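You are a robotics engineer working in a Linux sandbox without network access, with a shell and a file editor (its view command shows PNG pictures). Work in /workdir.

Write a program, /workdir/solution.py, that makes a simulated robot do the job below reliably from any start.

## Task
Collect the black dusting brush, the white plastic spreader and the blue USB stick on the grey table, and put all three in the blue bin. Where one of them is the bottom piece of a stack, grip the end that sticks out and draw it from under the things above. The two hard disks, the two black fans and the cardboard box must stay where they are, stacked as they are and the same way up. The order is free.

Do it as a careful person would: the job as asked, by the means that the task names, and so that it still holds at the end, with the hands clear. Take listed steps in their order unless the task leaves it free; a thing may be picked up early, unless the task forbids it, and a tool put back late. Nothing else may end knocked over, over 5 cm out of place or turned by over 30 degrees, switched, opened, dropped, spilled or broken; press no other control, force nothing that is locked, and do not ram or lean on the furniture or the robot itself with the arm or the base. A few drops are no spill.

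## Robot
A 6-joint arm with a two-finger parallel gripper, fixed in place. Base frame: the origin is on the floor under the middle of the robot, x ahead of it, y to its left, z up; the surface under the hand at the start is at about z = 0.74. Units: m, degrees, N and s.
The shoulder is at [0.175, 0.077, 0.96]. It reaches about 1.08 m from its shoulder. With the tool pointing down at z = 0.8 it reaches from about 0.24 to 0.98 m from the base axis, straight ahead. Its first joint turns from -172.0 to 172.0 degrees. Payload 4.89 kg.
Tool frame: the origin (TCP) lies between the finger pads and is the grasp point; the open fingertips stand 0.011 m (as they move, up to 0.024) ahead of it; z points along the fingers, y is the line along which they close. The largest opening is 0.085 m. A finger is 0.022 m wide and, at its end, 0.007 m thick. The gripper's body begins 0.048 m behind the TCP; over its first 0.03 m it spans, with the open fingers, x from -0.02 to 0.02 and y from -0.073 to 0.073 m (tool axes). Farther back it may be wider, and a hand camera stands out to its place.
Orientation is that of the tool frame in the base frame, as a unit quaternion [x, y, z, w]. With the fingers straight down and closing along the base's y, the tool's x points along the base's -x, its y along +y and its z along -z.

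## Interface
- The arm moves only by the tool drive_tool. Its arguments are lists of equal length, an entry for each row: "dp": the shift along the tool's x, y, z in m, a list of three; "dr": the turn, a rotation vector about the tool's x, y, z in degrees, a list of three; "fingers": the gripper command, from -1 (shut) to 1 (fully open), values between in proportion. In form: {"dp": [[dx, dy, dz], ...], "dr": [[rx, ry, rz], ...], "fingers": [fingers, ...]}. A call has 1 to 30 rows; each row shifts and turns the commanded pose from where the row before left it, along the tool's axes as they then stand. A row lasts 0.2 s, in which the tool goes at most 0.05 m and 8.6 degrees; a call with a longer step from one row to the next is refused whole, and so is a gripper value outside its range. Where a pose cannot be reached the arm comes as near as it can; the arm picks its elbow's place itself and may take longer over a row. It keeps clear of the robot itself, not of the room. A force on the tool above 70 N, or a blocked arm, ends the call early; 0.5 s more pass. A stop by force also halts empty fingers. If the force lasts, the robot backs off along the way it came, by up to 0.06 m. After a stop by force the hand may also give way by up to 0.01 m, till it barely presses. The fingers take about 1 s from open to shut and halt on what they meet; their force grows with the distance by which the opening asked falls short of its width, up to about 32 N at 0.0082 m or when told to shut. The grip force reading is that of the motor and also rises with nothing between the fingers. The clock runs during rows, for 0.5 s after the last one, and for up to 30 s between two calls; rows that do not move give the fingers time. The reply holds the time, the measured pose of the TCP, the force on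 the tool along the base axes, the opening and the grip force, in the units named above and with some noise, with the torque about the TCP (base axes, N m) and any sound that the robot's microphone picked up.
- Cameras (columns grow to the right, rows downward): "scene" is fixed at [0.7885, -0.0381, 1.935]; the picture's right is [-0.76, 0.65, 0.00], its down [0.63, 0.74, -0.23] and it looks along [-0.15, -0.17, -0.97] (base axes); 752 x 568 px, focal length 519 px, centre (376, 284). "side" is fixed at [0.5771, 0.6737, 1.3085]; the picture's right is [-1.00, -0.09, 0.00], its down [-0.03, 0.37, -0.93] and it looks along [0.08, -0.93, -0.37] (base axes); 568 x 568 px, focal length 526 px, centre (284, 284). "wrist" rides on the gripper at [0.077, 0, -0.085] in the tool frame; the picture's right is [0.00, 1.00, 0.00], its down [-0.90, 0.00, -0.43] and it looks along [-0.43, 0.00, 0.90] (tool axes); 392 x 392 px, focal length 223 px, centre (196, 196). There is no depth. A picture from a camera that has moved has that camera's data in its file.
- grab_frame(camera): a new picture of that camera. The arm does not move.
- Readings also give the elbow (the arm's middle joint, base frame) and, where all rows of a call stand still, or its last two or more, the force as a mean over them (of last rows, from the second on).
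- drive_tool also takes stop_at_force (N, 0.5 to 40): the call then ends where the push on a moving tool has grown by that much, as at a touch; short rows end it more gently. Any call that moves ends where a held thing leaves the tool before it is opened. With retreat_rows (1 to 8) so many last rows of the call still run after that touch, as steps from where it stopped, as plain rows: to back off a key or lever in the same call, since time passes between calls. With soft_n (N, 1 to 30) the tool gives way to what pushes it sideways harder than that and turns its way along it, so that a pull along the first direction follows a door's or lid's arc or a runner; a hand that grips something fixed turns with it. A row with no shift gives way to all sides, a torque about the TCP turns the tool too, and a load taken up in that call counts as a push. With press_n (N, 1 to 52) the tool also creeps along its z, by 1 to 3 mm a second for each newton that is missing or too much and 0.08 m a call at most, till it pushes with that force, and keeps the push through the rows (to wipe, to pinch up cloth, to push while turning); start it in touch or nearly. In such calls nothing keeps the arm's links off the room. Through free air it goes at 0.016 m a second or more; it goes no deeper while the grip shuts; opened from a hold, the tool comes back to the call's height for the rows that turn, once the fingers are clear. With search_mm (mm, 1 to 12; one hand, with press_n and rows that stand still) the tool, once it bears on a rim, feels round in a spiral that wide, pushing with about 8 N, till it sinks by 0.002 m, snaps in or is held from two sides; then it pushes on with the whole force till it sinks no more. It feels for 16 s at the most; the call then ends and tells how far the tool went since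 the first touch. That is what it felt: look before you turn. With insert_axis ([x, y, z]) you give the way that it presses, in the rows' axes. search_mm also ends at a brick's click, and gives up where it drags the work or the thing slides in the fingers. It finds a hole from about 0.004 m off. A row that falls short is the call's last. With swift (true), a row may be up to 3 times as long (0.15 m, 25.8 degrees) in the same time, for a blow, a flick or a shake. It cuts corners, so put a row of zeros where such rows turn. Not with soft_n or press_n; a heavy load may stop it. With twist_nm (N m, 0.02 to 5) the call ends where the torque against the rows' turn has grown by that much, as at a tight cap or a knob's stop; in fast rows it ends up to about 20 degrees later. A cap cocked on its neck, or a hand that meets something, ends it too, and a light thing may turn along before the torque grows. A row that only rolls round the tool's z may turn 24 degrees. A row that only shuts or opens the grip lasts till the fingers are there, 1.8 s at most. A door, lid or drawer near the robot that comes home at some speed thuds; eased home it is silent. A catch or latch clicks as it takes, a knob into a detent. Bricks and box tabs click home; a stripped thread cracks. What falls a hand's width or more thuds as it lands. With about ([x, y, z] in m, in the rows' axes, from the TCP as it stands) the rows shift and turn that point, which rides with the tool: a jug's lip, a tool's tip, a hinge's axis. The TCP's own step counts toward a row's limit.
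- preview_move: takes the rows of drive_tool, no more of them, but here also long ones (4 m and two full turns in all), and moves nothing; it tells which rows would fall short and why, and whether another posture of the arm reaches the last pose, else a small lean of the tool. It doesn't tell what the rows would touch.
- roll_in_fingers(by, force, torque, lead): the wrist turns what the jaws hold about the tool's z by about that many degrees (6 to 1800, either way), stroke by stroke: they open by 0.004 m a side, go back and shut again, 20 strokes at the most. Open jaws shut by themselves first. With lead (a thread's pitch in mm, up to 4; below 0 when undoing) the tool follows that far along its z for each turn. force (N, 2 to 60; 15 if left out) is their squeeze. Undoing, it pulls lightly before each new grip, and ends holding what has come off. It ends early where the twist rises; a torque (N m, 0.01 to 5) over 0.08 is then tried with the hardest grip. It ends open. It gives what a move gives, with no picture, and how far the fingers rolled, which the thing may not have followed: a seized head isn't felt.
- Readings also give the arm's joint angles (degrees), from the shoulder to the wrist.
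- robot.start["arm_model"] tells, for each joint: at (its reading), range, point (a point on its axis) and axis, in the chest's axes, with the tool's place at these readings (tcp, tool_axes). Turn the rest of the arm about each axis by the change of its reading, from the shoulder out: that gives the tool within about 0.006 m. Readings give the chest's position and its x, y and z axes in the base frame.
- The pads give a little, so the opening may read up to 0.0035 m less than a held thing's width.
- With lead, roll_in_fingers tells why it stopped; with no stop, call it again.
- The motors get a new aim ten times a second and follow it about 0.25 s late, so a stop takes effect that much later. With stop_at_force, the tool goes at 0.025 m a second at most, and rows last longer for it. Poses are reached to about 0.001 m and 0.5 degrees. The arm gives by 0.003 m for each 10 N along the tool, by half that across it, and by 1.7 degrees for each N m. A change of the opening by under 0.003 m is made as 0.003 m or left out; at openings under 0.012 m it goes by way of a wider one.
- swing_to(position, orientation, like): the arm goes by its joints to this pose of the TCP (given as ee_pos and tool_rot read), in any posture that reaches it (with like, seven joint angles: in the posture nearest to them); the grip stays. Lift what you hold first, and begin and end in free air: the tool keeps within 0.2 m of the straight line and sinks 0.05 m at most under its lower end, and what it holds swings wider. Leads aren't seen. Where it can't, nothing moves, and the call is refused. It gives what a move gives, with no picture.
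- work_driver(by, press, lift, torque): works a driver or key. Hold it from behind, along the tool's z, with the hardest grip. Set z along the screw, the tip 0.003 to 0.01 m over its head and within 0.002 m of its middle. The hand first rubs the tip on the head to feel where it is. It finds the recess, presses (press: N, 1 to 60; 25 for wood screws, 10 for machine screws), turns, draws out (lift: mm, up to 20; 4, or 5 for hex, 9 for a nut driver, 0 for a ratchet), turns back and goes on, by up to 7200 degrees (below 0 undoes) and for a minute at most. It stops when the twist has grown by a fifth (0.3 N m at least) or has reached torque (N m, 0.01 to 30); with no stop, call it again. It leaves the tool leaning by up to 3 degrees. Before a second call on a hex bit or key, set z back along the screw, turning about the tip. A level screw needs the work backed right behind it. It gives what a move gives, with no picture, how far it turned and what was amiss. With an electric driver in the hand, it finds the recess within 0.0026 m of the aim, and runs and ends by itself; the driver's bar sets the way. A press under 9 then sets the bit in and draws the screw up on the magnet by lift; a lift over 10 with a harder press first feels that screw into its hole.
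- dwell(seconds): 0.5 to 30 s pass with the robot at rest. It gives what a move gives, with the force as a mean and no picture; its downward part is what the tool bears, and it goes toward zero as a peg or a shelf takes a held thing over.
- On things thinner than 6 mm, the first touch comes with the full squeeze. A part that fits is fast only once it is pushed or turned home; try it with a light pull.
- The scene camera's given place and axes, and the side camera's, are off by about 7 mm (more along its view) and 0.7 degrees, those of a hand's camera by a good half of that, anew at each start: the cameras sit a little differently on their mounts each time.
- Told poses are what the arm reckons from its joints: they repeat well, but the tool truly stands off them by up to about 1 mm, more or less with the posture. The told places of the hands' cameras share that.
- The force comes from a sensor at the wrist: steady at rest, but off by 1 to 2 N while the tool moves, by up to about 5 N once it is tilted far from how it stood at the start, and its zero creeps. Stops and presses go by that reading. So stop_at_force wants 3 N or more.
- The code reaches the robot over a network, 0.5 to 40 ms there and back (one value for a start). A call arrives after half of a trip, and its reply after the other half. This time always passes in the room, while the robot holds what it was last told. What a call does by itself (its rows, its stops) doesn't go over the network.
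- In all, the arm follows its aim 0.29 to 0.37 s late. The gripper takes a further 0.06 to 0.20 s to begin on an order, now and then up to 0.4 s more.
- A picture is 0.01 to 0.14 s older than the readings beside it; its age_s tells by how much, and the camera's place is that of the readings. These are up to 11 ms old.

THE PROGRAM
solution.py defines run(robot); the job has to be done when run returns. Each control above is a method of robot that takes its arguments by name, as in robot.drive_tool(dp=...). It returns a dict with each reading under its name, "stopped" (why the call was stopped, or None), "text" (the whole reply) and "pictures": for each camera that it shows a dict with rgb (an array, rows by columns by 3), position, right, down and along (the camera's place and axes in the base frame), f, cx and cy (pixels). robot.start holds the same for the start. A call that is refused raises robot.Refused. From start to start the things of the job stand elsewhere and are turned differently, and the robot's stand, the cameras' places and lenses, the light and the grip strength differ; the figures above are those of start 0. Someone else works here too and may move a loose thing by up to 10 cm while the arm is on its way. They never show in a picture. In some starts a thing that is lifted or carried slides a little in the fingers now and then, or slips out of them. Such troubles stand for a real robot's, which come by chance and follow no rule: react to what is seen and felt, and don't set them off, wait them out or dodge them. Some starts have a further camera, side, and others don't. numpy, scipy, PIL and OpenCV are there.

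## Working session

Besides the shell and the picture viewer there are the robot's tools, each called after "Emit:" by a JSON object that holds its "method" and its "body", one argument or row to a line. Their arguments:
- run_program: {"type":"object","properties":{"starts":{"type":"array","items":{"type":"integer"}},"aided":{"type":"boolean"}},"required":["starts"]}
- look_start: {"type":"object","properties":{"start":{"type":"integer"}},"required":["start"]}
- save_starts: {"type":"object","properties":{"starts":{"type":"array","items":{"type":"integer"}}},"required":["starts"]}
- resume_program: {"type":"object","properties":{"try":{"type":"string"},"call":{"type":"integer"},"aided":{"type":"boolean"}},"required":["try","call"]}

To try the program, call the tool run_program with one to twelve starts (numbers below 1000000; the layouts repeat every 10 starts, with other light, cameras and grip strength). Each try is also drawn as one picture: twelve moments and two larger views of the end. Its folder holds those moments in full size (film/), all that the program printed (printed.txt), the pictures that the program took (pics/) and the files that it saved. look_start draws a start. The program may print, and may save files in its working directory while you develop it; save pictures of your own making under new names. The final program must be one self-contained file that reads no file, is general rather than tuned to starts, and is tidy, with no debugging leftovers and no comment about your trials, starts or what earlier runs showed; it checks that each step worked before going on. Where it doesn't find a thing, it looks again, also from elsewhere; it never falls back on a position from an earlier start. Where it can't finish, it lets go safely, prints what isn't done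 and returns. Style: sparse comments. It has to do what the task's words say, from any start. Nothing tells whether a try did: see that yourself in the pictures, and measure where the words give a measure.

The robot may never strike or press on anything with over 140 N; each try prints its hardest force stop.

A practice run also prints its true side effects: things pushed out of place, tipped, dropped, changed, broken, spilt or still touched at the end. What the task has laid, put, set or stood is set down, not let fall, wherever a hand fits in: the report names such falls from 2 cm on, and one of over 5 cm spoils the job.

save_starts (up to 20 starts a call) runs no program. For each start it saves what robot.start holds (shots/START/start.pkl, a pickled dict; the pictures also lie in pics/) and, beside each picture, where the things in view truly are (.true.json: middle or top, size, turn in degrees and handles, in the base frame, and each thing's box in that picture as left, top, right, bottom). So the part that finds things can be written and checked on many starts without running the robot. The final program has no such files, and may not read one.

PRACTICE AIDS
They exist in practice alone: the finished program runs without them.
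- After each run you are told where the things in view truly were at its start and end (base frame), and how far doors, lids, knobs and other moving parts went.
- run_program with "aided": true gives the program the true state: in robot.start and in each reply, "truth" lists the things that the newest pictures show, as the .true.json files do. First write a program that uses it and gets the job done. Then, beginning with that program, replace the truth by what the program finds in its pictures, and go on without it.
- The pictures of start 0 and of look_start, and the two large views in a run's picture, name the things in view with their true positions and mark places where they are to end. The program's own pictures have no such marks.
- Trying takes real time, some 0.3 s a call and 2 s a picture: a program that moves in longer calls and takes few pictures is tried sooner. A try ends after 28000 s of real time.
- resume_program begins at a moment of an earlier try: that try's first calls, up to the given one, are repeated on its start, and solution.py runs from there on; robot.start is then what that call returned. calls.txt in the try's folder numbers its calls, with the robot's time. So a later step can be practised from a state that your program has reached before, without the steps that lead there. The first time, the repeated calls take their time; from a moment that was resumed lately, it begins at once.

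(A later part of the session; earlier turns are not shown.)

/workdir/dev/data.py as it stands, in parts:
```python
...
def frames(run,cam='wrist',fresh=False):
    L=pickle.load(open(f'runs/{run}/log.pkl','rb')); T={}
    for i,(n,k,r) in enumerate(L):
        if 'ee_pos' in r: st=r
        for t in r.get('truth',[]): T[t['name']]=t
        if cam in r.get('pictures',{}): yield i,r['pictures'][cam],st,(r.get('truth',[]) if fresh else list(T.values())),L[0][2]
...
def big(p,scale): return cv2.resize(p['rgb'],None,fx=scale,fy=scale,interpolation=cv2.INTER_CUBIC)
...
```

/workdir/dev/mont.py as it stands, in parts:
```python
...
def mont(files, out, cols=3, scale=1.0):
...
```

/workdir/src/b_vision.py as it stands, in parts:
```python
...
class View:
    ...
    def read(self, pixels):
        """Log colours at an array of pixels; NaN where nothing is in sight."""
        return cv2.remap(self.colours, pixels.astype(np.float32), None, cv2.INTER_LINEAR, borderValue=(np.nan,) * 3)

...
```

```bash
cd /workdir && cat src/f_job.py; cat dev/build.sh dev/logger.py dev/dropper.py dev/story.py
```

```text
# ---------------------------------------------------------------- the job

TRIES = 16
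REPEATS = 6         # of one and the same setback


class Job:
    def __init__(self, robot):
        self.arm = Arm(robot)
        self.room = Room(self.arm)
        self.setbacks = (Setback, robot.Refused)
        self.seen = {}          # the pose at which each thing was last seen
        self.hints = {}         # the point at which to look for it first
        self.failed = {}        # the grips that were tried on it where it lies
        self.laid = set()       # the things that were set down in the bin
        self.lifted_at = None   # the tool's pose where what it holds left the ground

    def obstacles(self, thing):
        return {**self.room.poses, **{other: pose for other, pose in self.seen.items() if other is not thing}}

    def taken_floor(self):
        return [(thing, pose) for thing, pose in self.seen.items() if self.room.in_bin(pose)]

    def get_bearings(self):
        room = self.room
        if BIN not in room.checked:
            view = room.survey()
            for thing in set(THINGS) - set(self.hints):
                sighting = room.spot_from_afar(view, thing)
                if sighting.score > thing.clear:
                    self.hints[thing] = sighting.pose[:3]
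            room.check_bin()

    def scene_hint(self, thing):
        sighting = self.room.spot_from_afar(self.room.look_over(), thing)
        return [sighting.pose[:3]] if sighting.score > LIKELY else []

    def places_to_look(self, thing):
        """Points at which to look for a thing, the likeliest first."""
        hints = [self.hints[thing]] if thing in self.hints else []
        yield from hints
        yield from self.scene_hint(thing)
        yield self.room.poses[BIN][:3]
        for hint in hints:
            yield from hint + 0.13 * turn("z", np.arange(4) * np.pi / 2)[..., 0]
        for point in self.room.lookouts():
            yield point
            yield from self.scene_hint(thing)

    def look_for(self, thing, point, on_stacks):
        room = self.room
        if inset(BIN, room.poses[BIN], point) > 0:
            point = room.poses[BIN][:3]
        if not self.arm.look_at(np.append(point[:2], TABLE_Z)):
            return best_of([])
        return room.spot(room.look_close(), thing, on_stacks)

    def unmoved(self, thing, pose):
        return thing in self.seen and offset(thing, pose, self.seen[thing]) < 0.01

    def find(self, thing):
        """Looks from ever new places till the thing shows clearly; else gives its likeliest pose."""
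        sightings, looked = [], []
        for point in self.places_to_look(thing):
            if any(np.linalg.norm((point - before)[:2]) < 0.03 for before in looked):
                continue
            sightings.append(self.look_for(thing, point, bool(looked)))
            looked.append(point)
            if sightings[-1].score > LIKELY and np.linalg.norm((sightings[-1].pose[:3] - point)[:2]) > 0.08:
                sightings.append(self.look_for(thing, sightings[-1].pose[:3], True))
            pose = sightings[-1].pose
            expected = self.room.in_bin(pose) if thing in self.laid else self.unmoved(thing, pose)
            if sightings[-1].score > (LIKELY if expected else thing.clear):
                return pose
        best = best_of(sightings)
        if best.score < LIKELY:
            raise DeadEnd("it is nowhere to be seen")
        return best.pose

    def come_down(self, position, rotation):
        """Goes over a pose and down till just short of it."""
        arm = self.arm
        arm.travel(above(position), rotation)
        if arm.feel(position + 0.016 * UP, rotation, 0.005, 6):
            raise Setback("the hand met something on its way down")

    def slide_clear(self, thing, pose):
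        """Presses the shut fingers on a thing that leaves them no room, and slides it to where they have some."""
        arm, poses = self.arm, self.obstacles(thing)
        free = covered_length(thing, pose, poses) < COVERED
        slide = free and plan_slide(arm.kinematics, thing, pose, poses, self.room.table)
        if not slide:
            raise DeadEnd("the hand has no room to take it")
        position, rotation, shift = slide
        arm.set_jaws(0.0)
        self.come_down(position, rotation)
        if not arm.feel(position - 0.012 * UP, rotation, 0.002):
            raise Setback("the fingers did not come down on it")
        arm.follow([(arm.position + shift, rotation)], 0.004, press_n=4)

    def last_look(self, thing, pose):
        """The thing's pose as it shows between the open fingers, or None."""
        room = self.room
        if room.in_bin(pose):
            sighting = room.view("wrist").refine(ON_BLUE[thing], pose, 0.008)
        else:
            higher = {shape: at for shape, at in room.poses.items() if at[2] + shape.height > pose[2] + 0.003}
            sighting = room.view("wrist").without(higher).refine(thing, pose, 0.01)
        return sighting.pose if sighting.score > LIKELY and offset(thing, sighting.pose, pose) < 0.012 else None

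    def take(self, pick, pose, by_feel):
        """Grips the thing, draws it out and lifts it. By feel, it goes on where the thing shows badly or lies high."""
        arm, grip = self.arm, pick.grip
        arm.fingers = finger_command(pick.opening)
        self.come_down(*pick.tool_poses(pose)[0])
        close_up = self.last_look(grip.thing, pose)
        if close_up is None and not by_feel:
            raise Setback("it is no longer between the fingers")
        pose = pose if close_up is None else close_up
        position, rotation = pick.tool_poses(pose)[0]
        arm.move(position + 0.016 * UP, rotation, 0.005)
        touched = arm.feel(position - 0.009 * UP, rotation, 0.002)
        # The fingertips advance as they shut.
        advance = (fingertip(arm.opening) - fingertip(grip.width)) * rotation[2, 2]
        error = arm.position[2] + advance + 0.0008 - position[2]
        if not touched or error > (0.012 if by_feel else 0.004):
            raise Setback("the fingers did not come down beside it")
        gripped, raised, drawn = pick.tool_poses(pose + (0, 0, error, 0))
        arm.move(*gripped)
        self.lifted_at = gripped
        arm.grasp(grip)
        if pick.ramp:
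            arm.move(*raised, 0.004)
        if pick.draw:
            # A brisk pull leaves what lies on top behind, where a slow one takes it along.
            arm.move(*drawn, 0.045 if pick.ramp else 0.01)
            self.lifted_at = drawn
        arm.rise()
        arm.check_hold()

    def carry(self, position, rotation):
        arm, room = self.arm, self.room
        goal = above(position)
        arm.travel(goal, rotation, plan_route(arm.kinematics, arm.position, goal, room.poses, room.table))

    def lower_into_bin(self):
        """Brings the held thing to rest on the bin's floor."""
        arm, room = self.arm, self.room
        just_checked = BIN not in room.checked
        self.get_bearings()
        placing = plan_placing(arm.kinematics, arm.grip, room.poses[BIN], self.taken_floor())
        if not placing:
            raise Setback("the hand finds no way into the bin")
        self.carry(*placing.tool_pose(room.poses[BIN]))
        room.look_close()
        if BIN not in room.checked and not just_checked:
            raise Setback("the bin has moved")
        position, rotation = placing.tool_pose(room.poses[BIN])
        arm.move(position + (BIN_RIM + 0.015) * UP, rotation)
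        for force in (4, 6):
            if arm.feel(position - 0.01 * UP, rotation, 0.005, force) and arm.position[2] - position[2] < 0.02:
                return
            arm.check_hold()
        room.checked.discard(BIN)
        raise Setback("it did not come to rest on the bin's floor")

    def put(self):
        arm, thing = self.arm, self.arm.grip.thing
        for tries_left in (2, 1, 0):
            try:
                self.lower_into_bin()
                break
            except self.setbacks:
                if not (tries_left and arm.holds()):
                    raise
                arm.rise()
                arm.check_hold()
        arm.release()
        self.laid.add(thing)

    def clear_hand(self):
        """Sets whatever is still held back where it was lifted, and raises the open hand."""
        arm = self.arm
        if arm.holds() and np.linalg.norm(arm.position - self.lifted_at[0]) > 0.05:
            with suppress(*self.setbacks):
                arm.rise()
                self.carry(*self.lifted_at)
        if arm.holds():
            arm.feel(np.append(arm.position[:2], TABLE_Z), arm.rotation, 0.005)
            arm.release()
        arm.grip = None
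        arm.rise()
        if arm.fingers < 1:
            arm.set_jaws(OPEN)

    def attempt(self, thing):
        """Finds the thing and tells whether it lies set down in the bin; if not, takes the next step to that end."""
        arm, room = self.arm, self.room
        self.get_bearings()
        pose = self.find(thing)
        if not self.unmoved(thing, pose):
            self.failed[thing] = []
        self.seen[thing], self.hints[thing] = pose, pose[:3]
        if thing in self.laid and room.in_bin(pose):
            return True
        self.laid.discard(thing)
        failed = self.failed[thing]
        pick = plan_pick(arm.kinematics, thing, pose, self.obstacles(thing), self.taken_floor(), failed)
        if not pick:
            self.slide_clear(thing, pose)
            return False
        failed.append(pick.grip)
        try:
            self.take(pick, pose, len(failed) > 1 or room.in_bin(pose))
            self.put()
        finally:
            if not arm.holds():
                self.hints[thing] = arm.position
        return False

    def collect(self, thing):
        """Works till the thing is seen in the bin where it was set down; else tells what went wrong."""
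        troubles, trouble = Counter(), "it does not stay in the bin"
        for _ in range(TRIES):
            try:
                if self.attempt(thing):
                    return None
            except self.setbacks as setback:
                trouble = str(setback)
                troubles[trouble] += REPEATS // 2 if isinstance(setback, DeadEnd) else 1
                print(f"{thing.name}: {trouble}")
            self.clear_hand()
            if troubles[trouble] >= REPEATS:
                break
        return trouble

    def has_strayed(self, thing):
        """Whether a thing that was set down in the bin shows outside it again."""
        with suppress(*self.setbacks):
            for point in self.scene_hint(thing):
                sighting = self.look_for(thing, point, False)
                self.hints[thing] = point
                return sighting.score > thing.clear and not self.room.in_bin(sighting.pose)
        return False


def run(robot):
    job = Job(robot)
    troubles = {thing: job.collect(thing) for thing in THINGS}
    for thing in THINGS:
        if not troubles[thing] and job.has_strayed(thing):
            troubles[thing] = job.collect(thing)
    for thing, trouble in troubles.items():
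        if trouble:
            print(f"Not done: the {thing.name} has not been set down in the bin; {trouble}.")
    if not any(troubles.values()):
        print("Done: all three lie in the bin.")
#!/bin/bash
# build.sh [log | MODE SEED WHICH]
cd /workdir; cat src/*.py > solution.py
[ -n "$1" ] && cat dev/logger.py >> solution.py
[ -n "$2" ] && { cat dev/dropper.py; echo "_MODE, _SEED, _WHICH = '$1', $2, ${3:-THINGS}"; } >> solution.py
python3 -c "import solution" && wc -l solution.py; rm -rf __pycache__


import pickle as _pickle, time as _time
_NAMES={BRUSH.name:'dusting brush',SPREADER.name:'paste spreader',STICK.name:'usb stick','box':'boxed dvd drive','disks':'yellow-tagged hard disk','fans':'large case fan','bin':'blue spares bin'}
def _true(name):
    t = _L.T.get(_NAMES.get(name))
    return t and np.array([*t['centre'], np.radians(t['yaw'] - 90 * (name == 'bin'))])
class _Logged:
    def __init__(s, robot):
        s.r = robot; s.start = robot.start; s.Refused = robot.Refused; s.log = [('start', {}, robot.start)]; s.f = open('dev.txt', 'w'); s.T = {}; s.arm = None
        for t in robot.start.get('truth', []): s.T[t['name']] = t
    def note(s, *a):
        print(*a, file=s.f); s.f.flush()
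    def __getattr__(s, name):
        def call(**kw):
            r = getattr(s.r, name)(**kw)
            s.log.append((name, kw, r))
            for t in r.get('truth', []): s.T[t['name']] = t
            tr = ' '.join(f"{t['name'][:3]}{t['centre']}{t['yaw']:.0f}/{t['tilt']}" for t in r.get('truth', []) if t['name'][:4] in ('dust', 'past', 'usb ', 'blue'))
            if name == 'drive_tool':
                s.note(len(s.log) - 1, r['time'], f"rows {len(kw['dp'])}", 'G' if 'stop_at_force' in kw else '', r['ee_pos'], r['ft_force'], r['opening'], r['finger_force'], (r['stopped'] or '')[:48], r.get('sound', ''), tr)
                g = s.arm and s.arm.grip
                if g and r['opening'] > .003 and any(t['name'] == _NAMES[g.thing.name] for t in r.get('truth', [])):
                    R = Rotation.from_quat(r['tool_rot']).as_matrix(); c = (_true(g.thing.name)[:3] - r['ee_pos']) @ R @ g.rotation.T + g.position
                    s.note('  held', g.thing.name[:3], np.round(c * 1e3).astype(int).tolist(), s.T[_NAMES[g.thing.name]]['tilt'], round(float(np.degrees(np.arccos(min(1, (R @ g.rotation.T)[2, 2]))))))
            else:
                s.note(len(s.log) - 1, name, kw if name == 'grab_frame' else '', tr)
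            return r
        return call
def _wrap(cls, name, say):
    f = getattr(cls, name) if cls else globals()[name]
    def g(*a, **k):
        r = f(*a, **k); say(r, *a, **k); return r
    setattr(cls, name, g) if cls else globals().__setitem__(name, g)
def _fit(s, view, shape, *a, **k):
    t = _true(shape.name); e = ''
    if t is not None:
        d = (np.degrees(s.pose[3] - t[3]) + shape.period / 2) % shape.period - shape.period / 2
        e = f"err {(s.pose[0]-t[0])*1e3:.0f} {(s.pose[1]-t[1])*1e3:.0f} {d:.0f} dz {(s.pose[2]+shape.height/2-t[2])*1e3:.0f}"
    _L.note(f"  fit {'S' if view.origin[2] > 1.5 else 'W'} {shape.name.split()[-1]} {np.round(s.pose, 3).tolist()} {s.score:.2f}/{s.share:.2f}", 'near' if k.get('near') is not None else 'wide', e)
def _where(job, thing, pose):
    if pose is None: return 'None'
    if not job.room.in_bin(pose): return f'table {np.round(pose, 3).tolist()}'
    b = job.room.poses[BIN]; return f'BIN {np.round(to_local(b, pose[:3])[:2] * 1e3).astype(int).tolist()} {(np.degrees(pose[3] - b[3]) + 180) % 360 - 180:.0f}'
_wrap(View, 'search', _fit)
_wrap(Arm, '__init__', lambda r, a, *_: setattr(_L, 'arm', a))
_wrap(Job, 'find', lambda r, job, thing, *a: _L.note('  FOUND', thing.name[:3], _where(job, thing, r), 'laid' if thing in job.laid else ''))
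_wrap(None, 'calibrate_on_pads', lambda r, *a: _L.note('  pads', np.round(r[0] * 1e3, 1), round(float(r[1]), 2)))
_wrap(None, 'plan_pick', lambda r, *a: _L.note('  PICK', r and f'{r.grip.place} {r.grip.side:+d} p{np.degrees(r.grip.pitch):.0f} s{np.degrees(r.skew):.0f} o{r.opening} d{r.draw:.3f} c{r.cost:.1f}'))
_wrap(None, 'plan_slide', lambda r, *a: _L.note('  SLIDE', bool(r)))
_init = Setback.__init__
Setback.__init__ = lambda s, *a: (_init(s, *a), _L.note('  SETBACK', *a))[0]
_run = run
def run(robot):
    global _L
    _L = _Logged(robot); t = _time.process_time()
    try:
        _run(_L)
    finally:
        _L.note('cpu', round(_time.process_time() - t))
        _pickle.dump(_L.log, open('log.pkl', 'wb'))


_rng = None; _dropped = set(); _lower = Job.lower_into_bin
def _drop(job):
    global _rng
    arm, room, thing = job.arm, job.room, job.arm.grip.thing
    if thing in _dropped or thing not in _WHICH: return _lower(job)
    _dropped.add(thing)
    _rng = _rng or np.random.default_rng(int(_L.start['pictures']['scene']['rgb'].sum()) + _SEED)
    b = room.poses[BIN]; position, rotation = plan_placing(arm.kinematics, arm.grip, b, job.taken_floor()).tool_pose(b)
    if _MODE == 'bin': position = position + turn('z', b[3]) @ (*_rng.uniform(-1, 1, 2) * (.04, .03), 0)
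    elif _MODE == 'rim': position = position + unit((arm.position - position) * (1, 1, 0)) * _rng.uniform(.05, .15)
    else:
        s = STACKS[_rng.integers(3)]; rotation = tool_rotation(_rng.uniform(0, 6.28)); a = _rng.uniform(0, 6.28)
        position = room.poses[s][:3] + _rng.uniform(.02, .11) * np.array([np.cos(a), np.sin(a), 0])
        if arm.kinematics.ease(above(position), rotation) < 5: rotation = arm.rotation
    job.carry(position, rotation); arm.set_jaws(arm.opening + .012); arm.set_jaws(0.0); _L.note('  SETBACK DROP'); arm.check_hold()
Job.lower_into_bin = _drop
import sys,re,glob
for f in sorted(glob.glob(f'runs/{sys.argv[1]}*/dev.txt')):
    o=[];n=0;last=''
    for l in open(f):
        m=re.match(r'(\d+) ',l)
        if m:
            n=int(m.group(1))
            if 'left the tool' in l: o.append(f'SLIP@{n}z'+re.search(r'\[[^,]*,[^,]*, ([\d.]+)\]',l).group(1)[:4])
        l=l.strip()
        if l.startswith('FOUND'): o.append(f'|{n} '+re.sub(r' ?\[.*\]','',l[6:]).replace(' table','') if 'table' in l else f'|{n} '+l[6:].replace(', ',','))
        elif l.startswith('PICK') and (len(sys.argv)>2 or 'None' in l or ' s0 ' not in l): o.append(l[5:])
        elif l.startswith(('SLIDE','cpu')): o.append(l)
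        elif l.startswith('SETBACK') and 'left the tool' not in l and 'not in the fingers' not in l: o.append(f'!{n} '+l[8:50])
    print(f.split('/')[1],' '.join(o))
```

```bash
cd /workdir && ls runs | tail -30; python3 dev/story.py 014 p; cat dev/data.py dev/brief.py
```

```text
004_start4
004_start5
004_start6
004_start7
005_start0
005_start1
005_start7
005_start9
006_start10
006_start11
006_start12
006_start13
007_start10
008_start12
009_start12
010_start12
011_start12
012_start12
013_start10
013_start11
013_start12
013_start14
013_start15
013_start16
014_start0
014_start1
014_start3
014_start4
014_start8
014_start9
014_start0 |5 USB -0.009 -1 p16 s0 o0.04 d0.016 c0.6 !18 DROP |23 USB BIN [-6,47] -0 None SLIDE True |70 USB -0.009 -1 p16 s0 o0.04 d0.000 c0.6 !73 it is no longer between the fingers !89 the arm fell short !103 the arm fell short !117 the arm fell short !131 the arm fell short !145 the arm fell short !159 the arm fell short |161 spr -0.017 -1 p8 s0 o0.03 d0.040 c0.3 SLIP@173z0.93 |176 spr -0.017 -1 p8 s0 o0.03 d0.000 c0.2 SLIP@185z0.91 |189 spr -0.017 -1 p8 s0 o0.03 d0.000 c0.2 !193 it is no longer between the fingers |197 spr -0.017 -1 p8 s0 o0.03 d0.000 c0.2 SLIP@210z0.78 |215 spr BIN [-16,6] -121 laid |217 dus -0.028 -1 p24 s0 o0.043 d0.018 c1.4 SLIP@228z0.91 |232 dus -0.028 -1 p24 s0 o0.043 d0.000 c1.4 !244 DROP |247 dus BIN [-26,15] -18 -0.028 -1 p24 s-24 o0.044 d0.000 c7.8 !254 the fingers did not come down beside it |258 dus BIN [-27,13] -18 -0.028 -1 p24 s-24 o0.044 d0.000 c13.8 !264 the fingers did not come down beside it |268 dus BIN [-27,13] -18 -0.028 -1 p24 s-24 o0.044 d0.000 c19.8 !274 the fingers did not come down beside it |278 dus BIN [-27,13] -19 -0.01 +1 p-24 s-12 o0.037 d0.000 c10.5 !284 the fingers did not come down beside it |288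 dus BIN [-26,15] -18 -0.045 -1 p32 s-24 o0.044 d0.000 c17.9 !295 the fingers did not come down beside it |299 dus BIN [-27,13] -18 -0.028 -1 p24 s-24 o0.044 d0.000 c27.8 !305 the fingers did not come down beside it cpu 92
014_start1 |6 USB -0.009 -1 p16 s0 o0.04 d0.012 c0.6 !10 it is no longer between the fingers |14 USB -0.009 -1 p16 s0 o0.04 d0.000 c0.6 !26 DROP |29 USB BIN [41,-30] 32 -0.009 -1 p24 s24 o0.04 d0.000 c7.8 !31 the hand met something on its way down |35 USB BIN [37,-31] 32 -0.009 -1 p24 s35 o0.048 d0.000 c12.7 |53 USB BIN [-27,2] 61 laid |55 spr -0.017 -1 p16 s0 o0.03 d0.040 c1.2 !69 DROP |72 spr BIN [51,-20] 31 -0.017 -1 p16 s35 o0.036 d0.000 c12.0 !74 the hand met something on its way down |78 spr BIN [47,-20] 31 -0.017 -1 p24 s24 o0.041 d0.000 c11.8 !80 the hand met something on its way down |84 spr BIN [46,-20] 31 -0.017 -1 p24 s24 o0.041 d0.000 c5.8 !86 the hand met something on its way down |90 spr BIN [45,-20] 31 -0.017 -1 p24 s24 o0.041 d0.000 c11.8 !92 the hand met something on its way down |96 spr BIN [46,-21] 31 -0.017 -1 p24 s24 o0.041 d0.000 c5.8 !98 the hand met something on its way down |102 spr BIN [46,-20] 32 -0.017 -1 p24 s24 o0.041 d0.000 c11.8 |120 spr BIN [-20,1] 61 laid |122 dus -0.028 -1 p24 s0 o0.043 d0.018 c1.4 !136 DROP |139 dus BIN [-65,15] -30 -0.01 -1 p32 s0 o0.032 d0.000 c10.5 !153 it did not come to rest on the bin's floor !162 it did not come to rest on the bin's floor |175 dus BIN [-10,0] 147 laid cpu 40
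014_start3 |5 USB -0.009 -1 p16 s0 o0.04 d0.014 c0.6 !18 DROP |23 USB BIN [-16,49] -11 None SLIDE True |33 USB BIN [-16,47] -7 None SLIDE True |42 USB BIN [-15,52] -19 None SLIDE True |51 USB BIN [-15,50] -11 None SLIDE True |60 USB BIN [-15,49] -7 None SLIDE True |104 USB -0.009 -1 p16 s0 o0.04 d0.000 c0.6 !107 it is no longer between the fingers !126 the arm fell short !140 the arm fell short !154 the arm fell short !168 the arm fell short !182 the arm fell short !196 the arm fell short |198 spr -0.017 -1 p8 s0 o0.03 d0.040 c0.3 !212 DROP |215 spr BIN [-36,-26] 124 -0.017 -1 p24 s-35 o0.047 d0.000 c10.7 |234 spr BIN [29,5] -39 laid |236 dus -0.028 -1 p8 s0 o0.043 d0.018 c0.2 !250 DROP |253 dus BIN [-16,-20] -179 None SLIDE True |263 dus BIN [0,-20] -179 None SLIDE True |273 dus BIN [0,-30] -175 None SLIDE True |283 dus BIN [0,-23] -176 None SLIDE True |293 dus BIN [0,-30] -174 None SLIDE True |303 dus BIN [0,-23] -175 None SLIDE True |313 dus BIN [-1,-29] -173 None SLIDE True |323 dus BIN [-1,-22] -173 None SLIDE True |333 dus BIN [-1,-30] -173 None SLIDE True |343 dus BIN [-1,-22] -175 None SLIDE True |353 dus BIN [-1,-30] -175 None SLIDE True |363 dus BIN [-1,-22] -175 None SLIDE True |373 dus BIN [0,-31] -175 None SLIDE True |383 dus BIN [1,-22] -175 None SLIDE True |393 dus BIN [0,-30] -174 None SLIDE True cpu 136
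014_start4 |5 USB -0.009 -1 p16 s0 o0.04 d0.014 c0.6 SLIP@15z0.93 |18 USB -0.018 +1 p16 s0 o0.04 d0.008 c3.6 !32 DROP !55 the arm fell short !77 the arm fell short !99 the arm fell short !121 the arm fell short !143 the arm fell short !165 the arm fell short |167 spr -0.017 -1 p8 s0 o0.03 d0.040 c0.3 !181 DROP |184 spr BIN [-25,-47] 6 None SLIDE True |194 spr BIN [-13,-26] 6 None SLIDE True |204 spr BIN [-14,21] -3 -0.017 -1 p24 s-45 o0.044 d0.000 c18.8 !206 the hand met something on its way down |213 spr BIN [-9,26] -175 None SLIDE True |223 spr BIN [-8,18] -174 None SLIDE False !223 the hand has no room to take it |225 spr BIN [-8,18] -174 None SLIDE False !225 the hand has no room to take it |227 dus -0.028 -1 p24 s0 o0.043 d0.020 c1.4 SLIP@238z0.93 |241 dus -0.028 -1 p8 s0 o0.043 d0.000 c0.2 |259 dus BIN [-24,-10] 143 laid cpu 100
014_start8 |5 USB -0.009 -1 p16 s0 o0.04 d0.014 c0.6 !18 DROP |21 USB BIN [-7,0] 36 -0.009 -1 p8 s0 o0.04 d0.000 c0.2 SLIP@30z0.93 |33 USB BIN [-5,9] 34 -0.009 +1 p8 s0 o0.029 d0.000 c2.2 |51 USB BIN [40,-22] -53 laid |53 spr -0.017 -1 p8 s0 o0.03 d0.042 c0.3 !67 DROP |70 spr BIN [-51,-30] 162 None SLIDE True |80 spr BIN [-45,-4] 162 -0.017 -1 p16 s-24 o0.041 d0.000 c5.0 SLIP@89z0.86 |93 spr BIN [-44,2] 118 -0.017 +1 p8 s0 o0.03 d0.000 c0.2 !99 the fingers did not come down beside it |103 spr BIN [-36,2] 118 -0.028 -1 p16 s-12 o0.035 d0.000 c4.7 |122 spr BIN [53,9] -40 laid |124 dus -0.028 -1 p8 s0 o0.043 d0.018 c0.2 !137 DROP |140 dus BIN [-54,-35] -173 None SLIDE True |150 dus BIN [-30,-8] -173 -0.028 -1 p8 s-45 o0.074 d0.000 c15.6 !156 the fingers did not come down beside it |160 dus BIN [-35,-9] -173 -0.028 -1 p8 s-45 o0.074 d0.000 c21.6 !166 the fingers did not come down beside it |170 dus BIN [-35,-9] -173 None SLIDE True |180 dus BIN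 [-22,-15] -174 0.032 +1 p24 s35 o0.064 d0.000 c18.7 SLIP@189z0.82 |193 dus BIN [-36,5] -158 None SLIDE True |204 dus BIN [-6,4] -157 -0.01 -1 p16 s24 o0.055 d0.000 c11.0 |222 dus BIN [-30,8] -39 laid cpu 51
014_start9 |5 USB -0.009 -1 p16 s0 o0.04 d0.008 c0.6 !18 DROP |21 USB BIN [-30,-8] -77 -0.009 -1 p16 s12 o0.045 d0.000 c1.7 !23 the hand met something on its way down |27 USB BIN [-28,-10] -81 -0.018 -1 p8 s0 o0.04 d0.000 c5.2 |45 USB BIN [44,9] -49 laid |47 spr -0.017 -1 p8 s0 o0.03 d0.040 c0.3 SLIP@59z0.93 |62 spr 0.029 -1 p24 s-12 o0.043 d0.000 c8.5 SLIP@71z0.82 |74 spr -0.017 -1 p32 s-12 o0.024 d0.000 c7.6 |92 spr BIN [-29,15] -56 laid |94 dus -0.028 -1 p24 s0 o0.043 d0.020 c1.4 !107 DROP |110 dus BIN [-24,40] 5 None SLIDE True |120 dus BIN [-25,14] 14 None SLIDE True |130 dus BIN [2,16] 12 None SLIDE True |140 dus BIN [1,26] 11 None SLIDE True |150 dus BIN [3,16] 13 None SLIDE True |160 dus BIN [3,25] 11 None SLIDE True |170 dus BIN [1,22] 11 None SLIDE True |179 dus BIN [0,15] 11 None SLIDE True |189 dus BIN [-1,24] 11 None SLIDE True |199 dus BIN [-2,17] 11 None SLIDE True |209 dus BIN [-3,9] 10 None SLIDE True |219 dus BIN [-4,17] 11 None SLIDE True |229 dus BIN [-5,14] 11 None SLIDE True |239 dus BIN [4,15] 12 None SLIDE True |249 dus BIN [1,24] 11 None SLIDE True cpu 73
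import sys,pickle,time,json,glob
exec(''.join(open(f).read() for f in sorted(glob.glob('src/*.py'))))
sys.path.insert(0,'dev'); from mont import mont
NAMES={BRUSH:'dusting brush',SPREADER:'paste spreader',STICK:'usb stick',BOX:'boxed dvd drive',DISKS:'yellow-tagged hard disk',FANS:'large case fan',BIN:'blue spares bin'}
def entry(things,shape):
    for t in things:
        if t['name']==NAMES[shape]: return t
def truth(things,shape):
    t=entry(things,shape)
    if t: return np.array([*t['centre'][:2],t['foot_top_z'][0] if isinstance(shape,Thing) else .74,np.radians(t['yaw']-90*(shape is BIN))])
def err(shape,s,T):
    if T is None: return f'{shape.name[:4]} ? {s.score:.2f}'
    d=(np.degrees(s.pose[3]-T[3])+shape.period/2)%shape.period-shape.period/2
    return f'{shape.name[:4]} {(s.pose[0]-T[0])*1e3:.0f},{(s.pose[1]-T[1])*1e3:.0f},{d:.0f} {s.score:.2f}'
def frames(run,cam='wrist',fresh=False):
    L=pickle.load(open(f'runs/{run}/log.pkl','rb')); T={}
    for i,(n,k,r) in enumerate(L):
        if 'ee_pos' in r: st=r
        for t in r.get('truth',[]): T[t['name']]=t
        if cam in r.get('pictures',{}): yield i,r['pictures'][cam],st,(r.get('truth',[]) if fresh else list(T.values())),L[0][2]
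def tool(st): return np.array(st['ee_pos']),Rotation.from_quat(st['tool_rot']).as_matrix(),st['opening']
def shift_of(run):
    for i,p,st,T,s0 in frames(run): return calibrate_on_pads(View(p),*tool(st))[0]
def ortho(v,p,pose,z,hl,hw,res=.0003):
    x,y=np.meshgrid(np.arange(-hl,hl,res),np.arange(hw,-hw,-res))
    px=v.project(to_world(pose,np.dstack([x,y,np.full(x.shape,z)]))).astype(np.float32)
    return cv2.remap(p['rgb'],px,None,cv2.INTER_CUBIC)
def marks(v,p,sh,pose,im,scale):
    pr=sh.probes; sp=np.exp(1j*pose[3]); pl=complex(*pose[:2])+sp*pr['point']; ow=sp*pr['normal']
    fa=((complex(*v.origin[:2])-pl)*ow.conj()).real>0; h=np.where(fa,pr['foot'],pr['crest'])+pose[2]; r=v.finest_reach(pose)
    d=(v.sample((pl-np.minimum(r,pr['depth'])*ow)[None],h[None])-v.sample((pl+r*ow)[None],h[None]))[0]*pr['tone']; m=np.tanh(np.where(pr['signed'],d.sum(1),np.abs(d).max(1)))
    for q,k in zip(v.project(np.c_[pl.real,pl.imag,h]),m): cv2.circle(im,tuple(((q+.5)*scale).astype(int).tolist()),1,(0,255,0) if k>.6 else (255,0,0) if k==k else (255,255,0),-1)
def big(p,scale): return cv2.resize(p['rgb'],None,fx=scale,fy=scale,interpolation=cv2.INTER_CUBIC)
def crop(v,im,point,scale,r=190):
    c=np.clip(((v.project(np.array(point))+.5)*scale).astype(int),r,np.array(im.shape[1::-1])-r); return np.ascontiguousarray(im[c[1]-r:c[1]+r,c[0]-r:c[0]+r])
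def frame(run,n,cam='wrist'):
    for f in frames(run,cam):
        if f[0]==n: return f
import sys,re
f,a,b,keep=sys.argv[1],int(sys.argv[2]),int(sys.argv[3]),sys.argv[4].split(',')
pat=sys.argv[5] if len(sys.argv)>5 else '.'
n=0
for l in open(f'runs/{f}/dev.txt'):
    m=re.match(r'(\d+) ',l)
    if m: n=int(m.group(1))
    if a<=n<=b and re.search(pat,l):
        l=re.sub(r'(dus|pas|usb|blu)\[[^\]]*\]\S*',lambda m:m.group(0) if m.group(1) in keep else '',l.rstrip())
        print(re.sub(r' +',' ',l).replace(', ',',').replace("grab_frame {'camera': ",'pic ').replace('stopped in row','stop')[:170])
```

View /workdir/start0/pics/000_scene.png

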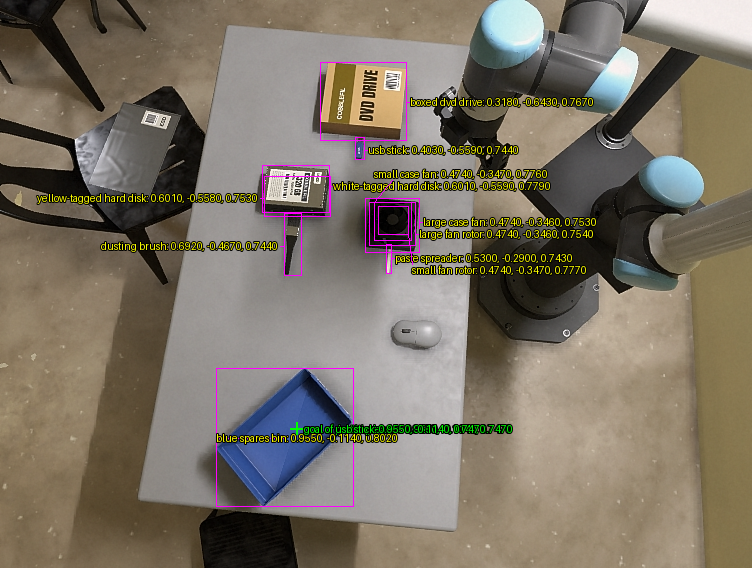

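```bash
cd /workdir && python3 dev/brief.py 014_start0 74 92 none '^\d|SETBACK'; python3 - <<'E'
import pickle
L=pickle.load(open('runs/014_start0/log.pkl','rb'))
for i in (88,89):
    n,k,r=L[i]; print(i,n,len(k.get('dp',[])),r['text'][:900])
E
```

```text
74 160.0 rows 6 [0.3777,-0.6619,0.9345] [-0.1,0.2,0.6] 0.04 0.1 
75 161.7 rows 1 [0.3777,-0.6619,0.9345] [0.0,0.4,0.8] 0.0853 0.2 
76 163.4 rows 5 [0.3611,-0.6918,1.0406] [0.1,0.5,-0.2] 0.0853 0.1 
77 pic 'wrist'} 
78 pic 'scene'} 
79 169.3 rows 22 [0.8817,-0.1183,1.034] [-0.3,-0.2,0.4] 0.0853 0.1 
80 pic 'wrist'} 
81 174.9 rows 19 [0.4523,-0.6081,1.0312] [0.0,0.4,-0.5] 0.0853 0.1 
82 pic 'wrist'} 
83 178.1 rows 7 [0.3328,-0.4711,1.0323] [0.5,-0.3,-0.6] 0.0853 0.1 
84 pic 'wrist'} 
85 181.3 rows 7 [0.2185,-0.5924,1.0322] [0.6,0.2,-0.4] 0.0853 0.0 
86 pic 'wrist'} 
87 184.6 rows 7 [0.3382,-0.7272,1.0322] [0.0,0.4,-0.1] 0.0853 0.0 
88 pic 'wrist'} 
89 188.7 rows 14 [0.0891,-0.4249,1.033] [0.2,-0.1,-0.8] 0.0853 0.1 
 SETBACK the arm fell short
90 191.4 rows 10 [0.3357,-0.5997,1.0325] [-0.4,0.3,-0.5] 0.0853 0.1 
91 pic 'wrist'} 
92 pic 'scene'} 
88 grab_frame 0 taken
89 drive_tool 14 time: 188.7
ee_pos: [0.0891, -0.4249, 1.033]
tool_rot: [0.814, -0.576, 0.043, 0.056]
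ft_force: [0.2, -0.1, -0.8]
wrist_torque: [0.02, 0.03, -0.01]
opening: 0.0853
finger_force: 0.1
joint angles: [-105.9, -14.5, 0.0, 121.1, 114.2, 87.5, 144.8]
elbow: [0.0959, 0.1001, 1.3709]
out of reach, approached as far as the arm can: row 11 (row 11: the arm would meet the robot's body; short by 0.025 m and 2.0 degrees)
joints allow a turn about the tool's z of: [30.0, -320.0]
chest position: [0.0001, 0.0001, 0.96]
chest axes: [[1.0, 0.0, 0.0], [0.0, 1.0, 0.0], [0.0, 0.0, 1.0]]
```

```bash
cd /workdir && python3 dev/brief.py 014_start1 28 36 blu,usb '^\d|SETBACK|PICK|fit W bin' ; echo; python3 dev/brief.py 014_start1 139 178 blu,dus '^\d|SETBACK|PICK|fit W bin|held'
```

```text
28 72.0 rows 6 [0.9245,-0.1012,1.0328] [0.0,0.3,-0.1] 0.0853 0.0 blu[1.011,-0.114,0.803]34/0 usb[1.004,-0.049,0.748]158/0
29 pic 'wrist'} blu[1.011,-0.114,0.803]34/0 usb[1.004,-0.049,0.748]158/0
 fit W bin [0.999,-0.099,0.74,8.446] 0.77/0.98 near err -12 15 180 dz -1
 PICK -0.009 -1 p24 s24 o0.04 d0.000 c7.8
30 75.3 rows 7 [1.0063,-0.0513,0.9347] [-0.1,0.2,0.6] 0.0403 0.2 blu[1.011,-0.114,0.803]34/0 usb[1.004,-0.049,0.748]158/0
31 81.0 rows 30 G [1.0064,-0.0514,0.8182] [0.3,0.6,-0.1] 0.0403 0.0 stop 26: the force on the tool changed blu[1.007,-0.103,0.803]36/0 usb[0.999,-0.038,0.748]160/0
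 SETBACK the hand met something on its way down
32 83.1 rows 7 [1.0066,-0.0513,0.936] [0.1,0.1,-0.2] 0.0403 0.1 blu[1.007,-0.103,0.803]36/0 usb[0.999,-0.038,0.748]160/0
33 84.6 rows 1 [1.0066,-0.0513,0.936] [-0.1,0.3,-0.7] 0.0848 0.0 blu[1.007,-0.103,0.803]36/0 usb[0.999,-0.038,0.748]160/0
34 86.7 rows 7 [0.9247,-0.104,1.0328] [-0.2,0.4,-0.1] 0.0848 0.0 blu[1.007,-0.103,0.803]36/0 usb[0.999,-0.038,0.748]160/0
35 pic 'wrist'} blu[1.007,-0.103,0.803]36/0 usb[0.999,-0.038,0.748]160/0
 fit W bin [0.993,-0.084,0.74,8.491] 0.87/0.98 near err -14 19 -180 dz -1
 PICK -0.009 -1 p24 s35 o0.048 d0.000 c12.7
36 90.0 rows 7 [1.0012,-0.04,0.934] [0.0,0.5,0.2] 0.0481 0.1 blu[1.007,-0.103,0.803]36/0 usb[0.999,-0.038,0.748]160/0

139 pic 'wrist'} dus[0.984,-0.052,0.757]109/7 blu[0.966,-0.017,0.802]49/0 
 fit W bin [0.947,-0.001,0.74,8.707] 0.87/0.77 near err -19 16 180 dz 0
 PICK -0.01 -1 p32 s0 o0.032 d0.000 c10.5
140 333.9 rows 7 [0.987,-0.058,0.9349] [0.6,0.6,-0.7] 0.0317 0.0 dus[0.984,-0.052,0.757]109/7 blu[0.966,-0.017,0.802]49/0 
141 340.6 rows 30 G [0.9875,-0.0592,0.7871] [1.1,0.6,-0.4] 0.0317 0.1 dus[0.984,-0.052,0.757]109/7 blu[0.966,-0.017,0.802]49/0 
142 341.7 rows 2 G [0.9874,-0.0591,0.7871] [0.8,0.4,-0.6] 0.0317 0.1 dus[0.984,-0.052,0.757]109/7 blu[0.966,-0.017,0.802]49/0 
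143 pic 'wrist'} dus[0.984,-0.052,0.757]109/7 blu[0.966,-0.017,0.802]49/0 
144 343.2 rows 4 [0.984,-0.0538,0.7869] [1.3,0.5,-1.3] 0.0317 0.1 dus[0.984,-0.052,0.757]109/7 blu[0.966,-0.017,0.802]49/0 
145 346.1 rows 15 G [0.9842,-0.054,0.7698] [1.5,0.6,-0.1] 0.032 0.0 stop 12: the force on the tool changed dus[0.984,-0.052,0.757]109/7 blu[0.966,-0.017,0.802]49/0 
146 347.4 rows 3 [0.9831,-0.0538,0.7707] [1.1,0.4,-1.1] 0.0317 0.1 dus[0.984,-0.052,0.757]109/7 blu[0.966,-0.017,0.802]49/0 
147 348.8 rows 1 [0.9831,-0.0538,0.7708] [1.1,0.0,-0.9] 0.0247 37.2 dus[0.983,-0.052,0.757]109/7 blu[0.966,-0.017,0.802]49/0 
 held dus [-2,0,13] 7 0
148 351.2 rows 9 [0.9832,-0.0536,0.9355] [1.0,0.4,-1.6] 0.0247 36.8 dus[0.983,-0.052,0.922]109/7 blu[0.966,-0.017,0.802]49/0 
 held dus [-3,0,14] 7 0
149 353.2 rows 6 [0.9343,-0.0004,0.9344] [1.2,0.1,-0.8] 0.0247 36.5 dus[0.936,0.003,0.921]106/17 blu[0.966,-0.017,0.802]49/0 
 held dus [-3,0,13] 17 12
150 pic 'wrist'} dus[0.936,0.003,0.921]106/17 blu[0.966,-0.017,0.802]49/0 
 fit W bin [0.941,0.004,0.74,8.713] 0.80/0.61 near err -25 21 -180 dz 0
151 354.5 rows 3 [0.9283,0.0043,0.9214] [0.9,0.1,-0.6] 0.0247 37.1 dus[0.93,0.007,0.908]106/17 blu[0.966,-0.017,0.802]49/0 
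 held dus [-4,0,13] 17 12
152 359.6 rows 30 G [0.9275,0.0038,0.822] [1.0,0.2,-0.7] 0.0247 37.0 stop 23: the force on the tool changed dus[0.929,0.008,0.808]108/26 blu[0.964,-0.016,0.802]49/0 
 held dus [-2,0,12] 26 12
153 360.8 rows 13 G [0.9273,0.0037,0.8203] [0.6,0.3,-1.1] 0.0247 36.7 stop 3: the force on the tool changed dus[0.929,0.008,0.806]108/26 blu[0.963,-0.015,0.802]49/0 
 held dus [-2,0,12] 26 12
 SETBACK it did not come to rest on the bin's floor
154 362.9 rows 7 [0.9264,0.0041,0.9353] [0.9,0.3,-1.1] 0.0247 37.2 dus[0.928,0.009,0.921]107/26 blu[0.963,-0.015,0.802]49/0 
 held dus [-2,0,12] 26 12
155 pic 'scene'} dus[0.928,0.009,0.921]107/26 blu[0.963,-0.015,0.802]49/0 
156 367.8 rows 8 [0.8884,0.018,1.0341] [0.1,0.1,-0.5] 0.0247 37.1 dus[0.883,0.025,1.022]141/44 blu[0.963,-0.015,0.802]49/0 
 held dus [-2,0,12] 44 27
157 pic 'wrist'} dus[0.883,0.025,1.022]141/44 blu[0.963,-0.015,0.802]49/0 
 fit W bin [0.951,-0.005,0.74,2.423] 0.91/0.68 near err -12 10 180 dz 0
 fit W bin [0.961,-0.013,0.74,5.556] 0.90/0.77 near err -2 2 -1 dz 0
158 370.2 rows 8 [0.9385,-0.0046,0.9348] [0.6,0.5,-0.5] 0.0247 36.7 dus[0.94,0.0,0.921]107/26 blu[0.963,-0.015,0.802]49/0 
 held dus [-2,0,13] 26 12
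159 pic 'wrist'} dus[0.94,0.0,0.921]107/26 blu[0.963,-0.015,0.802]49/0 
 fit W bin [0.939,0.006,0.74,2.425] 0.80/0.59 near err -24 21 180 dz 0
160 371.5 rows 3 [0.9256,0.0056,0.9216] [1.0,-0.2,-0.6] 0.0247 37.5 dus[0.927,0.01,0.908]107/26 blu[0.963,-0.015,0.802]49/0 
 held dus [-2,0,13] 26 12
161 376.6 rows 30 G [0.926,0.0053,0.822] [0.7,0.2,-1.0] 0.0247 37.0 stop 23: the force on the tool changed dus[0.927,0.01,0.808]107/26 blu[0.962,-0.015,0.802]48/0 
 held dus [-2,0,12] 26 12
162 377.7 rows 13 G [0.9256,0.0054,0.8208] [1.0,0.3,-1.4] 0.0247 36.4 stop 3: the force on the tool changed dus[0.927,0.01,0.807]107/26 blu[0.96,-0.014,0.802]48/0 
 held dus [-2,0,13] 26 12
 SETBACK it did not come to rest on the bin's floor
163 379.8 rows 7 [0.9259,0.0058,0.9352] [1.2,0.3,-1.0] 0.0247 37.3 dus[0.927,0.01,0.921]107/26 blu[0.96,-0.014,0.802]48/0 
 held dus [-2,0,12] 26 12
164 pic 'scene'} dus[0.927,0.01,0.921]107/26 blu[0.96,-0.014,0.802]48/0 
165 382.2 rows 8 [0.8718,0.0295,1.0337] [0.5,0.0,-0.8] 0.0247 37.1 dus[0.867,0.036,1.022]141/44 blu[0.96,-0.014,0.802]48/0 
 held dus [-2,0,13] 44 27
166 pic 'wrist'} dus[0.867,0.036,1.022]141/44 blu[0.96,-0.014,0.802]48/0 
 fit W bin [0.952,-0.006,0.74,2.412] 0.91/0.61 near err -8 8 -180 dz 0
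 fit W bin [0.957,-0.011,0.74,5.555] 0.92/0.64 near err -3 3 0 dz 0
167 384.6 rows 8 [0.9438,-0.01,0.9347] [0.8,0.4,-0.7] 0.0247 36.7 dus[0.945,-0.006,0.921]107/26 blu[0.96,-0.014,0.802]48/0 
 held dus [-2,0,13] 26 12
168 pic 'wrist'} dus[0.945,-0.006,0.921]107/26 blu[0.96,-0.014,0.802]48/0 
 fit W bin [0.961,-0.015,0.74,5.555] 0.90/0.64 near err 1 -1 0 dz 0
169 385.9 rows 3 [0.9482,-0.0144,0.9214] [1.1,0.0,-1.0] 0.0247 37.1 dus[0.95,-0.01,0.907]106/26 blu[0.96,-0.014,0.802]48/0 
 held dus [-2,0,12] 26 12
170 392.6 rows 30 G [0.9491,-0.0137,0.7841] [1.2,0.7,0.4] 0.0247 36.9 stop 30: the force on the tool changed dus[0.951,-0.01,0.771]105/20 blu[0.96,-0.014,0.802]48/0 
 held dus [-3,0,13] 20 12
171 393.7 rows 1 [0.949,-0.0137,0.784] [0.9,0.4,-0.4] 0.0348 0.2 dus[0.95,-0.006,0.756]104/6 blu[0.96,-0.014,0.802]48/0 
172 396.2 rows 9 [0.9488,-0.0145,0.9357] [0.7,0.4,-1.2] 0.0348 0.1 dus[0.95,-0.006,0.756]104/6 blu[0.96,-0.014,0.802]48/0 
173 397.9 rows 1 [0.9488,-0.0145,0.9357] [1.1,0.0,-0.8] 0.0853 0.0 dus[0.95,-0.006,0.756]104/6 blu[0.96,-0.014,0.802]48/0 
174 400.2 rows 8 [0.8945,0.0103,1.0338] [0.5,0.0,-0.4] 0.0853 0.1 dus[0.95,-0.006,0.756]104/6 blu[0.96,-0.014,0.802]48/0 
175 pic 'wrist'} dus[0.95,-0.006,0.756]104/6 blu[0.96,-0.014,0.802]48/0 
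 fit W bin [0.959,-0.013,0.74,5.547] 0.86/1.00 near err -1 1 -0 dz 0
176 pic 'scene'} dus[0.95,-0.006,0.756]104/6 blu[0.96,-0.014,0.802]48/0 
177 pic 'scene'} dus[0.95,-0.006,0.756]104/6 blu[0.96,-0.014,0.802]48/0 
178 pic 'scene'} dus[0.95,-0.006,0.756]104/6 blu[0.96,-0.014,0.802]48/0 
```

```bash
cd /workdir && grep -h "fit . bin" runs/01[34]*/dev.txt | awk '{print}' | head -0; for r in runs/013* runs/014*; do echo $r; grep -n "fit . bin" $r/dev.txt | head -4; done; cat > /tmp/a.py <<'E'
exec(open('dev/data.py').read())
ims=[]
for i,p,st,T,s0 in frames('014_start1'):
    if i in (3,4,29,35,157,166,168,175): ims.append(big(p,1)); print(i)
mont(ims,4,'/tmp/m.png') if False else None
import PIL.Image as I
rows=[np.hstack(ims[k:k+4]) for k in range(0,len(ims)-3,4)] or [np.hstack(ims)]
I.fromarray(np.vstack(rows)).save('/tmp/m.png')
E
python3 /tmp/a.py; cat dev/mont.py
```

```text
runs/013_start10
3:  fit S bin [0.964, -0.13, 0.74, 3.194] 0.95/1.00 wide err 9 -16 -0 dz 0
13:  fit W bin [0.958, -0.114, 0.74, 3.19] 0.94/0.86 near err 3 0 -0 dz 0
14:  fit W bin [0.98, -0.113, 0.74, 6.337] 0.84/0.86 near err 25 1 -180 dz 0
41:  fit W bin [0.958, -0.11, 0.74, 3.187] 0.92/0.57 near err 3 4 -0 dz 0
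runs/013_start11
3:  fit S bin [1.007, -0.131, 0.74, 5.317] 0.88/1.00 wide err -4 -17 1 dz 0
13:  fit W bin [1.011, -0.112, 0.74, 5.286] 0.92/0.93 near err -0 2 -1 dz 0
14:  fit W bin [0.999, -0.093, 0.74, 8.435] 0.85/0.95 near err -12 21 179 dz 0
40:  fit W bin [1.012, -0.113, 0.74, 5.298] 0.85/0.59 near err 1 1 -0 dz 0
runs/013_start12
3:  fit S bin [0.963, -0.132, 0.74, 3.82] 0.90/1.00 wide err -6 -0 -0 dz 0
14:  fit W bin [0.97, -0.133, 0.74, 3.82] 0.94/1.00 near err 1 -1 -0 dz 0
15:  fit W bin [0.984, -0.123, 0.74, 6.975] 0.80/1.00 near err 15 9 -179 dz 0
44:  fit W bin [0.972, -0.133, 0.74, 3.815] 0.90/0.57 near err 3 -1 -0 dz 0
runs/013_start14
3:  fit S bin [0.972, 0.03, 0.74, 4.966] 0.91/1.00 wide err 5 8 1 dz 0
14:  fit W bin [0.965, 0.023, 0.74, 4.942] 0.94/0.93 near err -2 1 -1 dz 0
15:  fit W bin [0.962, 0.038, 0.74, 8.083] 0.88/0.93 near err -5 16 179 dz 0
58:  fit W bin [0.967, 0.024, 0.74, 4.942] 0.91/0.59 near err -0 2 -1 dz 0
runs/013_start15
3:  fit S bin [0.916, -0.027, 0.74, 1.702] 0.85/1.00 wide err 2 -11 -0 dz 0
13:  fit W bin [0.915, -0.019, 0.74, 1.705] 0.93/0.93 near err 1 -3 -0 dz 0
14:  fit W bin [0.918, -0.033, 0.74, 4.84] 0.78/0.93 near err 4 -17 179 dz 0
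45:  fit W bin [0.914, -0.016, 0.74, 1.705] 0.92/0.57 near err 0 0 -0 dz 0
runs/013_start16
3:  fit S bin [0.901, 0.054, 0.74, 2.64] 0.94/0.91 wide err -1 -8 0 dz 0
13:  fit W bin [0.904, 0.06, 0.74, 2.64] 0.94/0.93 near err 2 -2 0 dz 0
14:  fit W bin [0.925, 0.049, 0.74, 5.782] 0.86/0.89 near err 23 -13 -180 dz 0
46:  fit W bin [0.923, 0.047, 0.74, 5.747] 0.71/0.84 near err 21 -15 178 dz 0
runs/014_start0
3:  fit S bin [0.965, -0.111, 0.74, 3.185] 0.95/1.00 wide err 10 3 -1 dz 0
13:  fit W bin [0.956, -0.112, 0.74, 3.193] 0.95/0.95 near err 1 2 -0 dz 0
14:  fit W bin [0.971, -0.111, 0.74, 6.337] 0.74/0.95 near err 16 3 -180 dz 0
49:  fit W bin [0.956, -0.114, 0.74, 3.194] 0.94/0.84 near err 1 -0 -0 dz -1
runs/014_start1
3:  fit S bin [1.011, -0.109, 0.74, 5.315] 0.88/1.00 wide err 0 5 1 dz 0
14:  fit W bin [1.01, -0.113, 0.74, 5.301] 0.93/1.00 near err -1 1 -0 dz 0
15:  fit W bin [0.999, -0.096, 0.74, 8.442] 0.85/1.00 near err -12 18 180 dz 0
63:  fit W bin [0.999, -0.099, 0.74, 8.446] 0.77/0.98 near err -12 15 180 dz -1
runs/014_start3
3:  fit S bin [0.926, 0.032, 0.74, 3.065] 0.91/1.00 wide err -3 2 -0 dz 0
13:  fit W bin [0.93, 0.029, 0.74, 3.07] 0.95/0.89 near err 1 -1 -0 dz 0
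14:  fit W bin [0.945, 0.027, 0.74, 6.224] 0.86/0.89 near err 16 -3 -179 dz 0
48:  fit W bin [0.93, 0.029, 0.74, 3.07] 0.95/0.89 near err 1 -1 -0 dz -1
runs/014_start4
3:  fit S bin [0.963, 0.012, 0.74, 4.948] 0.91/1.00 wide err -4 -10 -1 dz 0
13:  fit W bin [0.966, 0.024, 0.74, 4.954] 0.93/1.00 near err -1 2 -0 dz 0
14:  fit W bin [0.96, 0.048, 0.74, 8.096] 0.80/1.00 near err -7 26 180 dz 0
74:  fit W bin [0.965, 0.023, 0.74, 4.952] 0.93/1.00 near err -2 1 -0 dz -1
runs/014_start8
3:  fit S bin [0.565, 0.7, 0.74, 0.417] 0.89/1.00 wide err -18 15 1 dz 0
13:  fit W bin [0.584, 0.683, 0.74, 0.394] 0.90/0.98 near err 1 -2 -0 dz 0
14:  fit W bin [0.565, 0.675, 0.74, 3.53] 0.86/1.00 near err -18 -10 179 dz 0
49:  fit W bin [0.569, 0.676, 0.74, 3.546] 0.80/0.91 near err -14 -9 -180 dz -1
runs/014_start9
3:  fit S bin [0.876, -0.323, 0.74, 1.469] 0.89/1.00 wide err 5 -10 0 dz 0
13:  fit W bin [0.87, -0.314, 0.74, 1.467] 0.93/0.95 near err -1 -1 0 dz 0
14:  fit W bin [0.868, -0.334, 0.74, 4.598] 0.88/0.95 near err -3 -21 179 dz 0
49:  fit W bin [0.866, -0.338, 0.74, 4.594] 0.84/1.00 near err -5 -25 179 dz -1
4
29
35
157
166
168
175
import sys
from PIL import Image, ImageDraw
def mont(files, out, cols=3, scale=1.0):
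    ims=[Image.open(f).convert('RGB') if isinstance(f,str) else Image.fromarray(f) for f in files]
    ims=[im.resize((int(im.width*scale),int(im.height*scale)),Image.BICUBIC) for im in ims]
    w=max(i.width for i in ims); h=max(i.height for i in ims)
    W=Image.new('RGB',(w*cols,h*((len(ims)+cols-1)//cols)))
    for j,im in enumerate(ims):
        W.paste(im,((j%cols)*w,(j//cols)*h))
        if isinstance(files[j],str): ImageDraw.Draw(W).text(((j%cols)*w+3,(j//cols)*h+3),files[j].split('/')[-1],fill=(255,255,0))
    W.save(out)
if __name__=='__main__':
    mont(sys.argv[4:],sys.argv[1],int(sys.argv[2]),float(sys.argv[3]))
```

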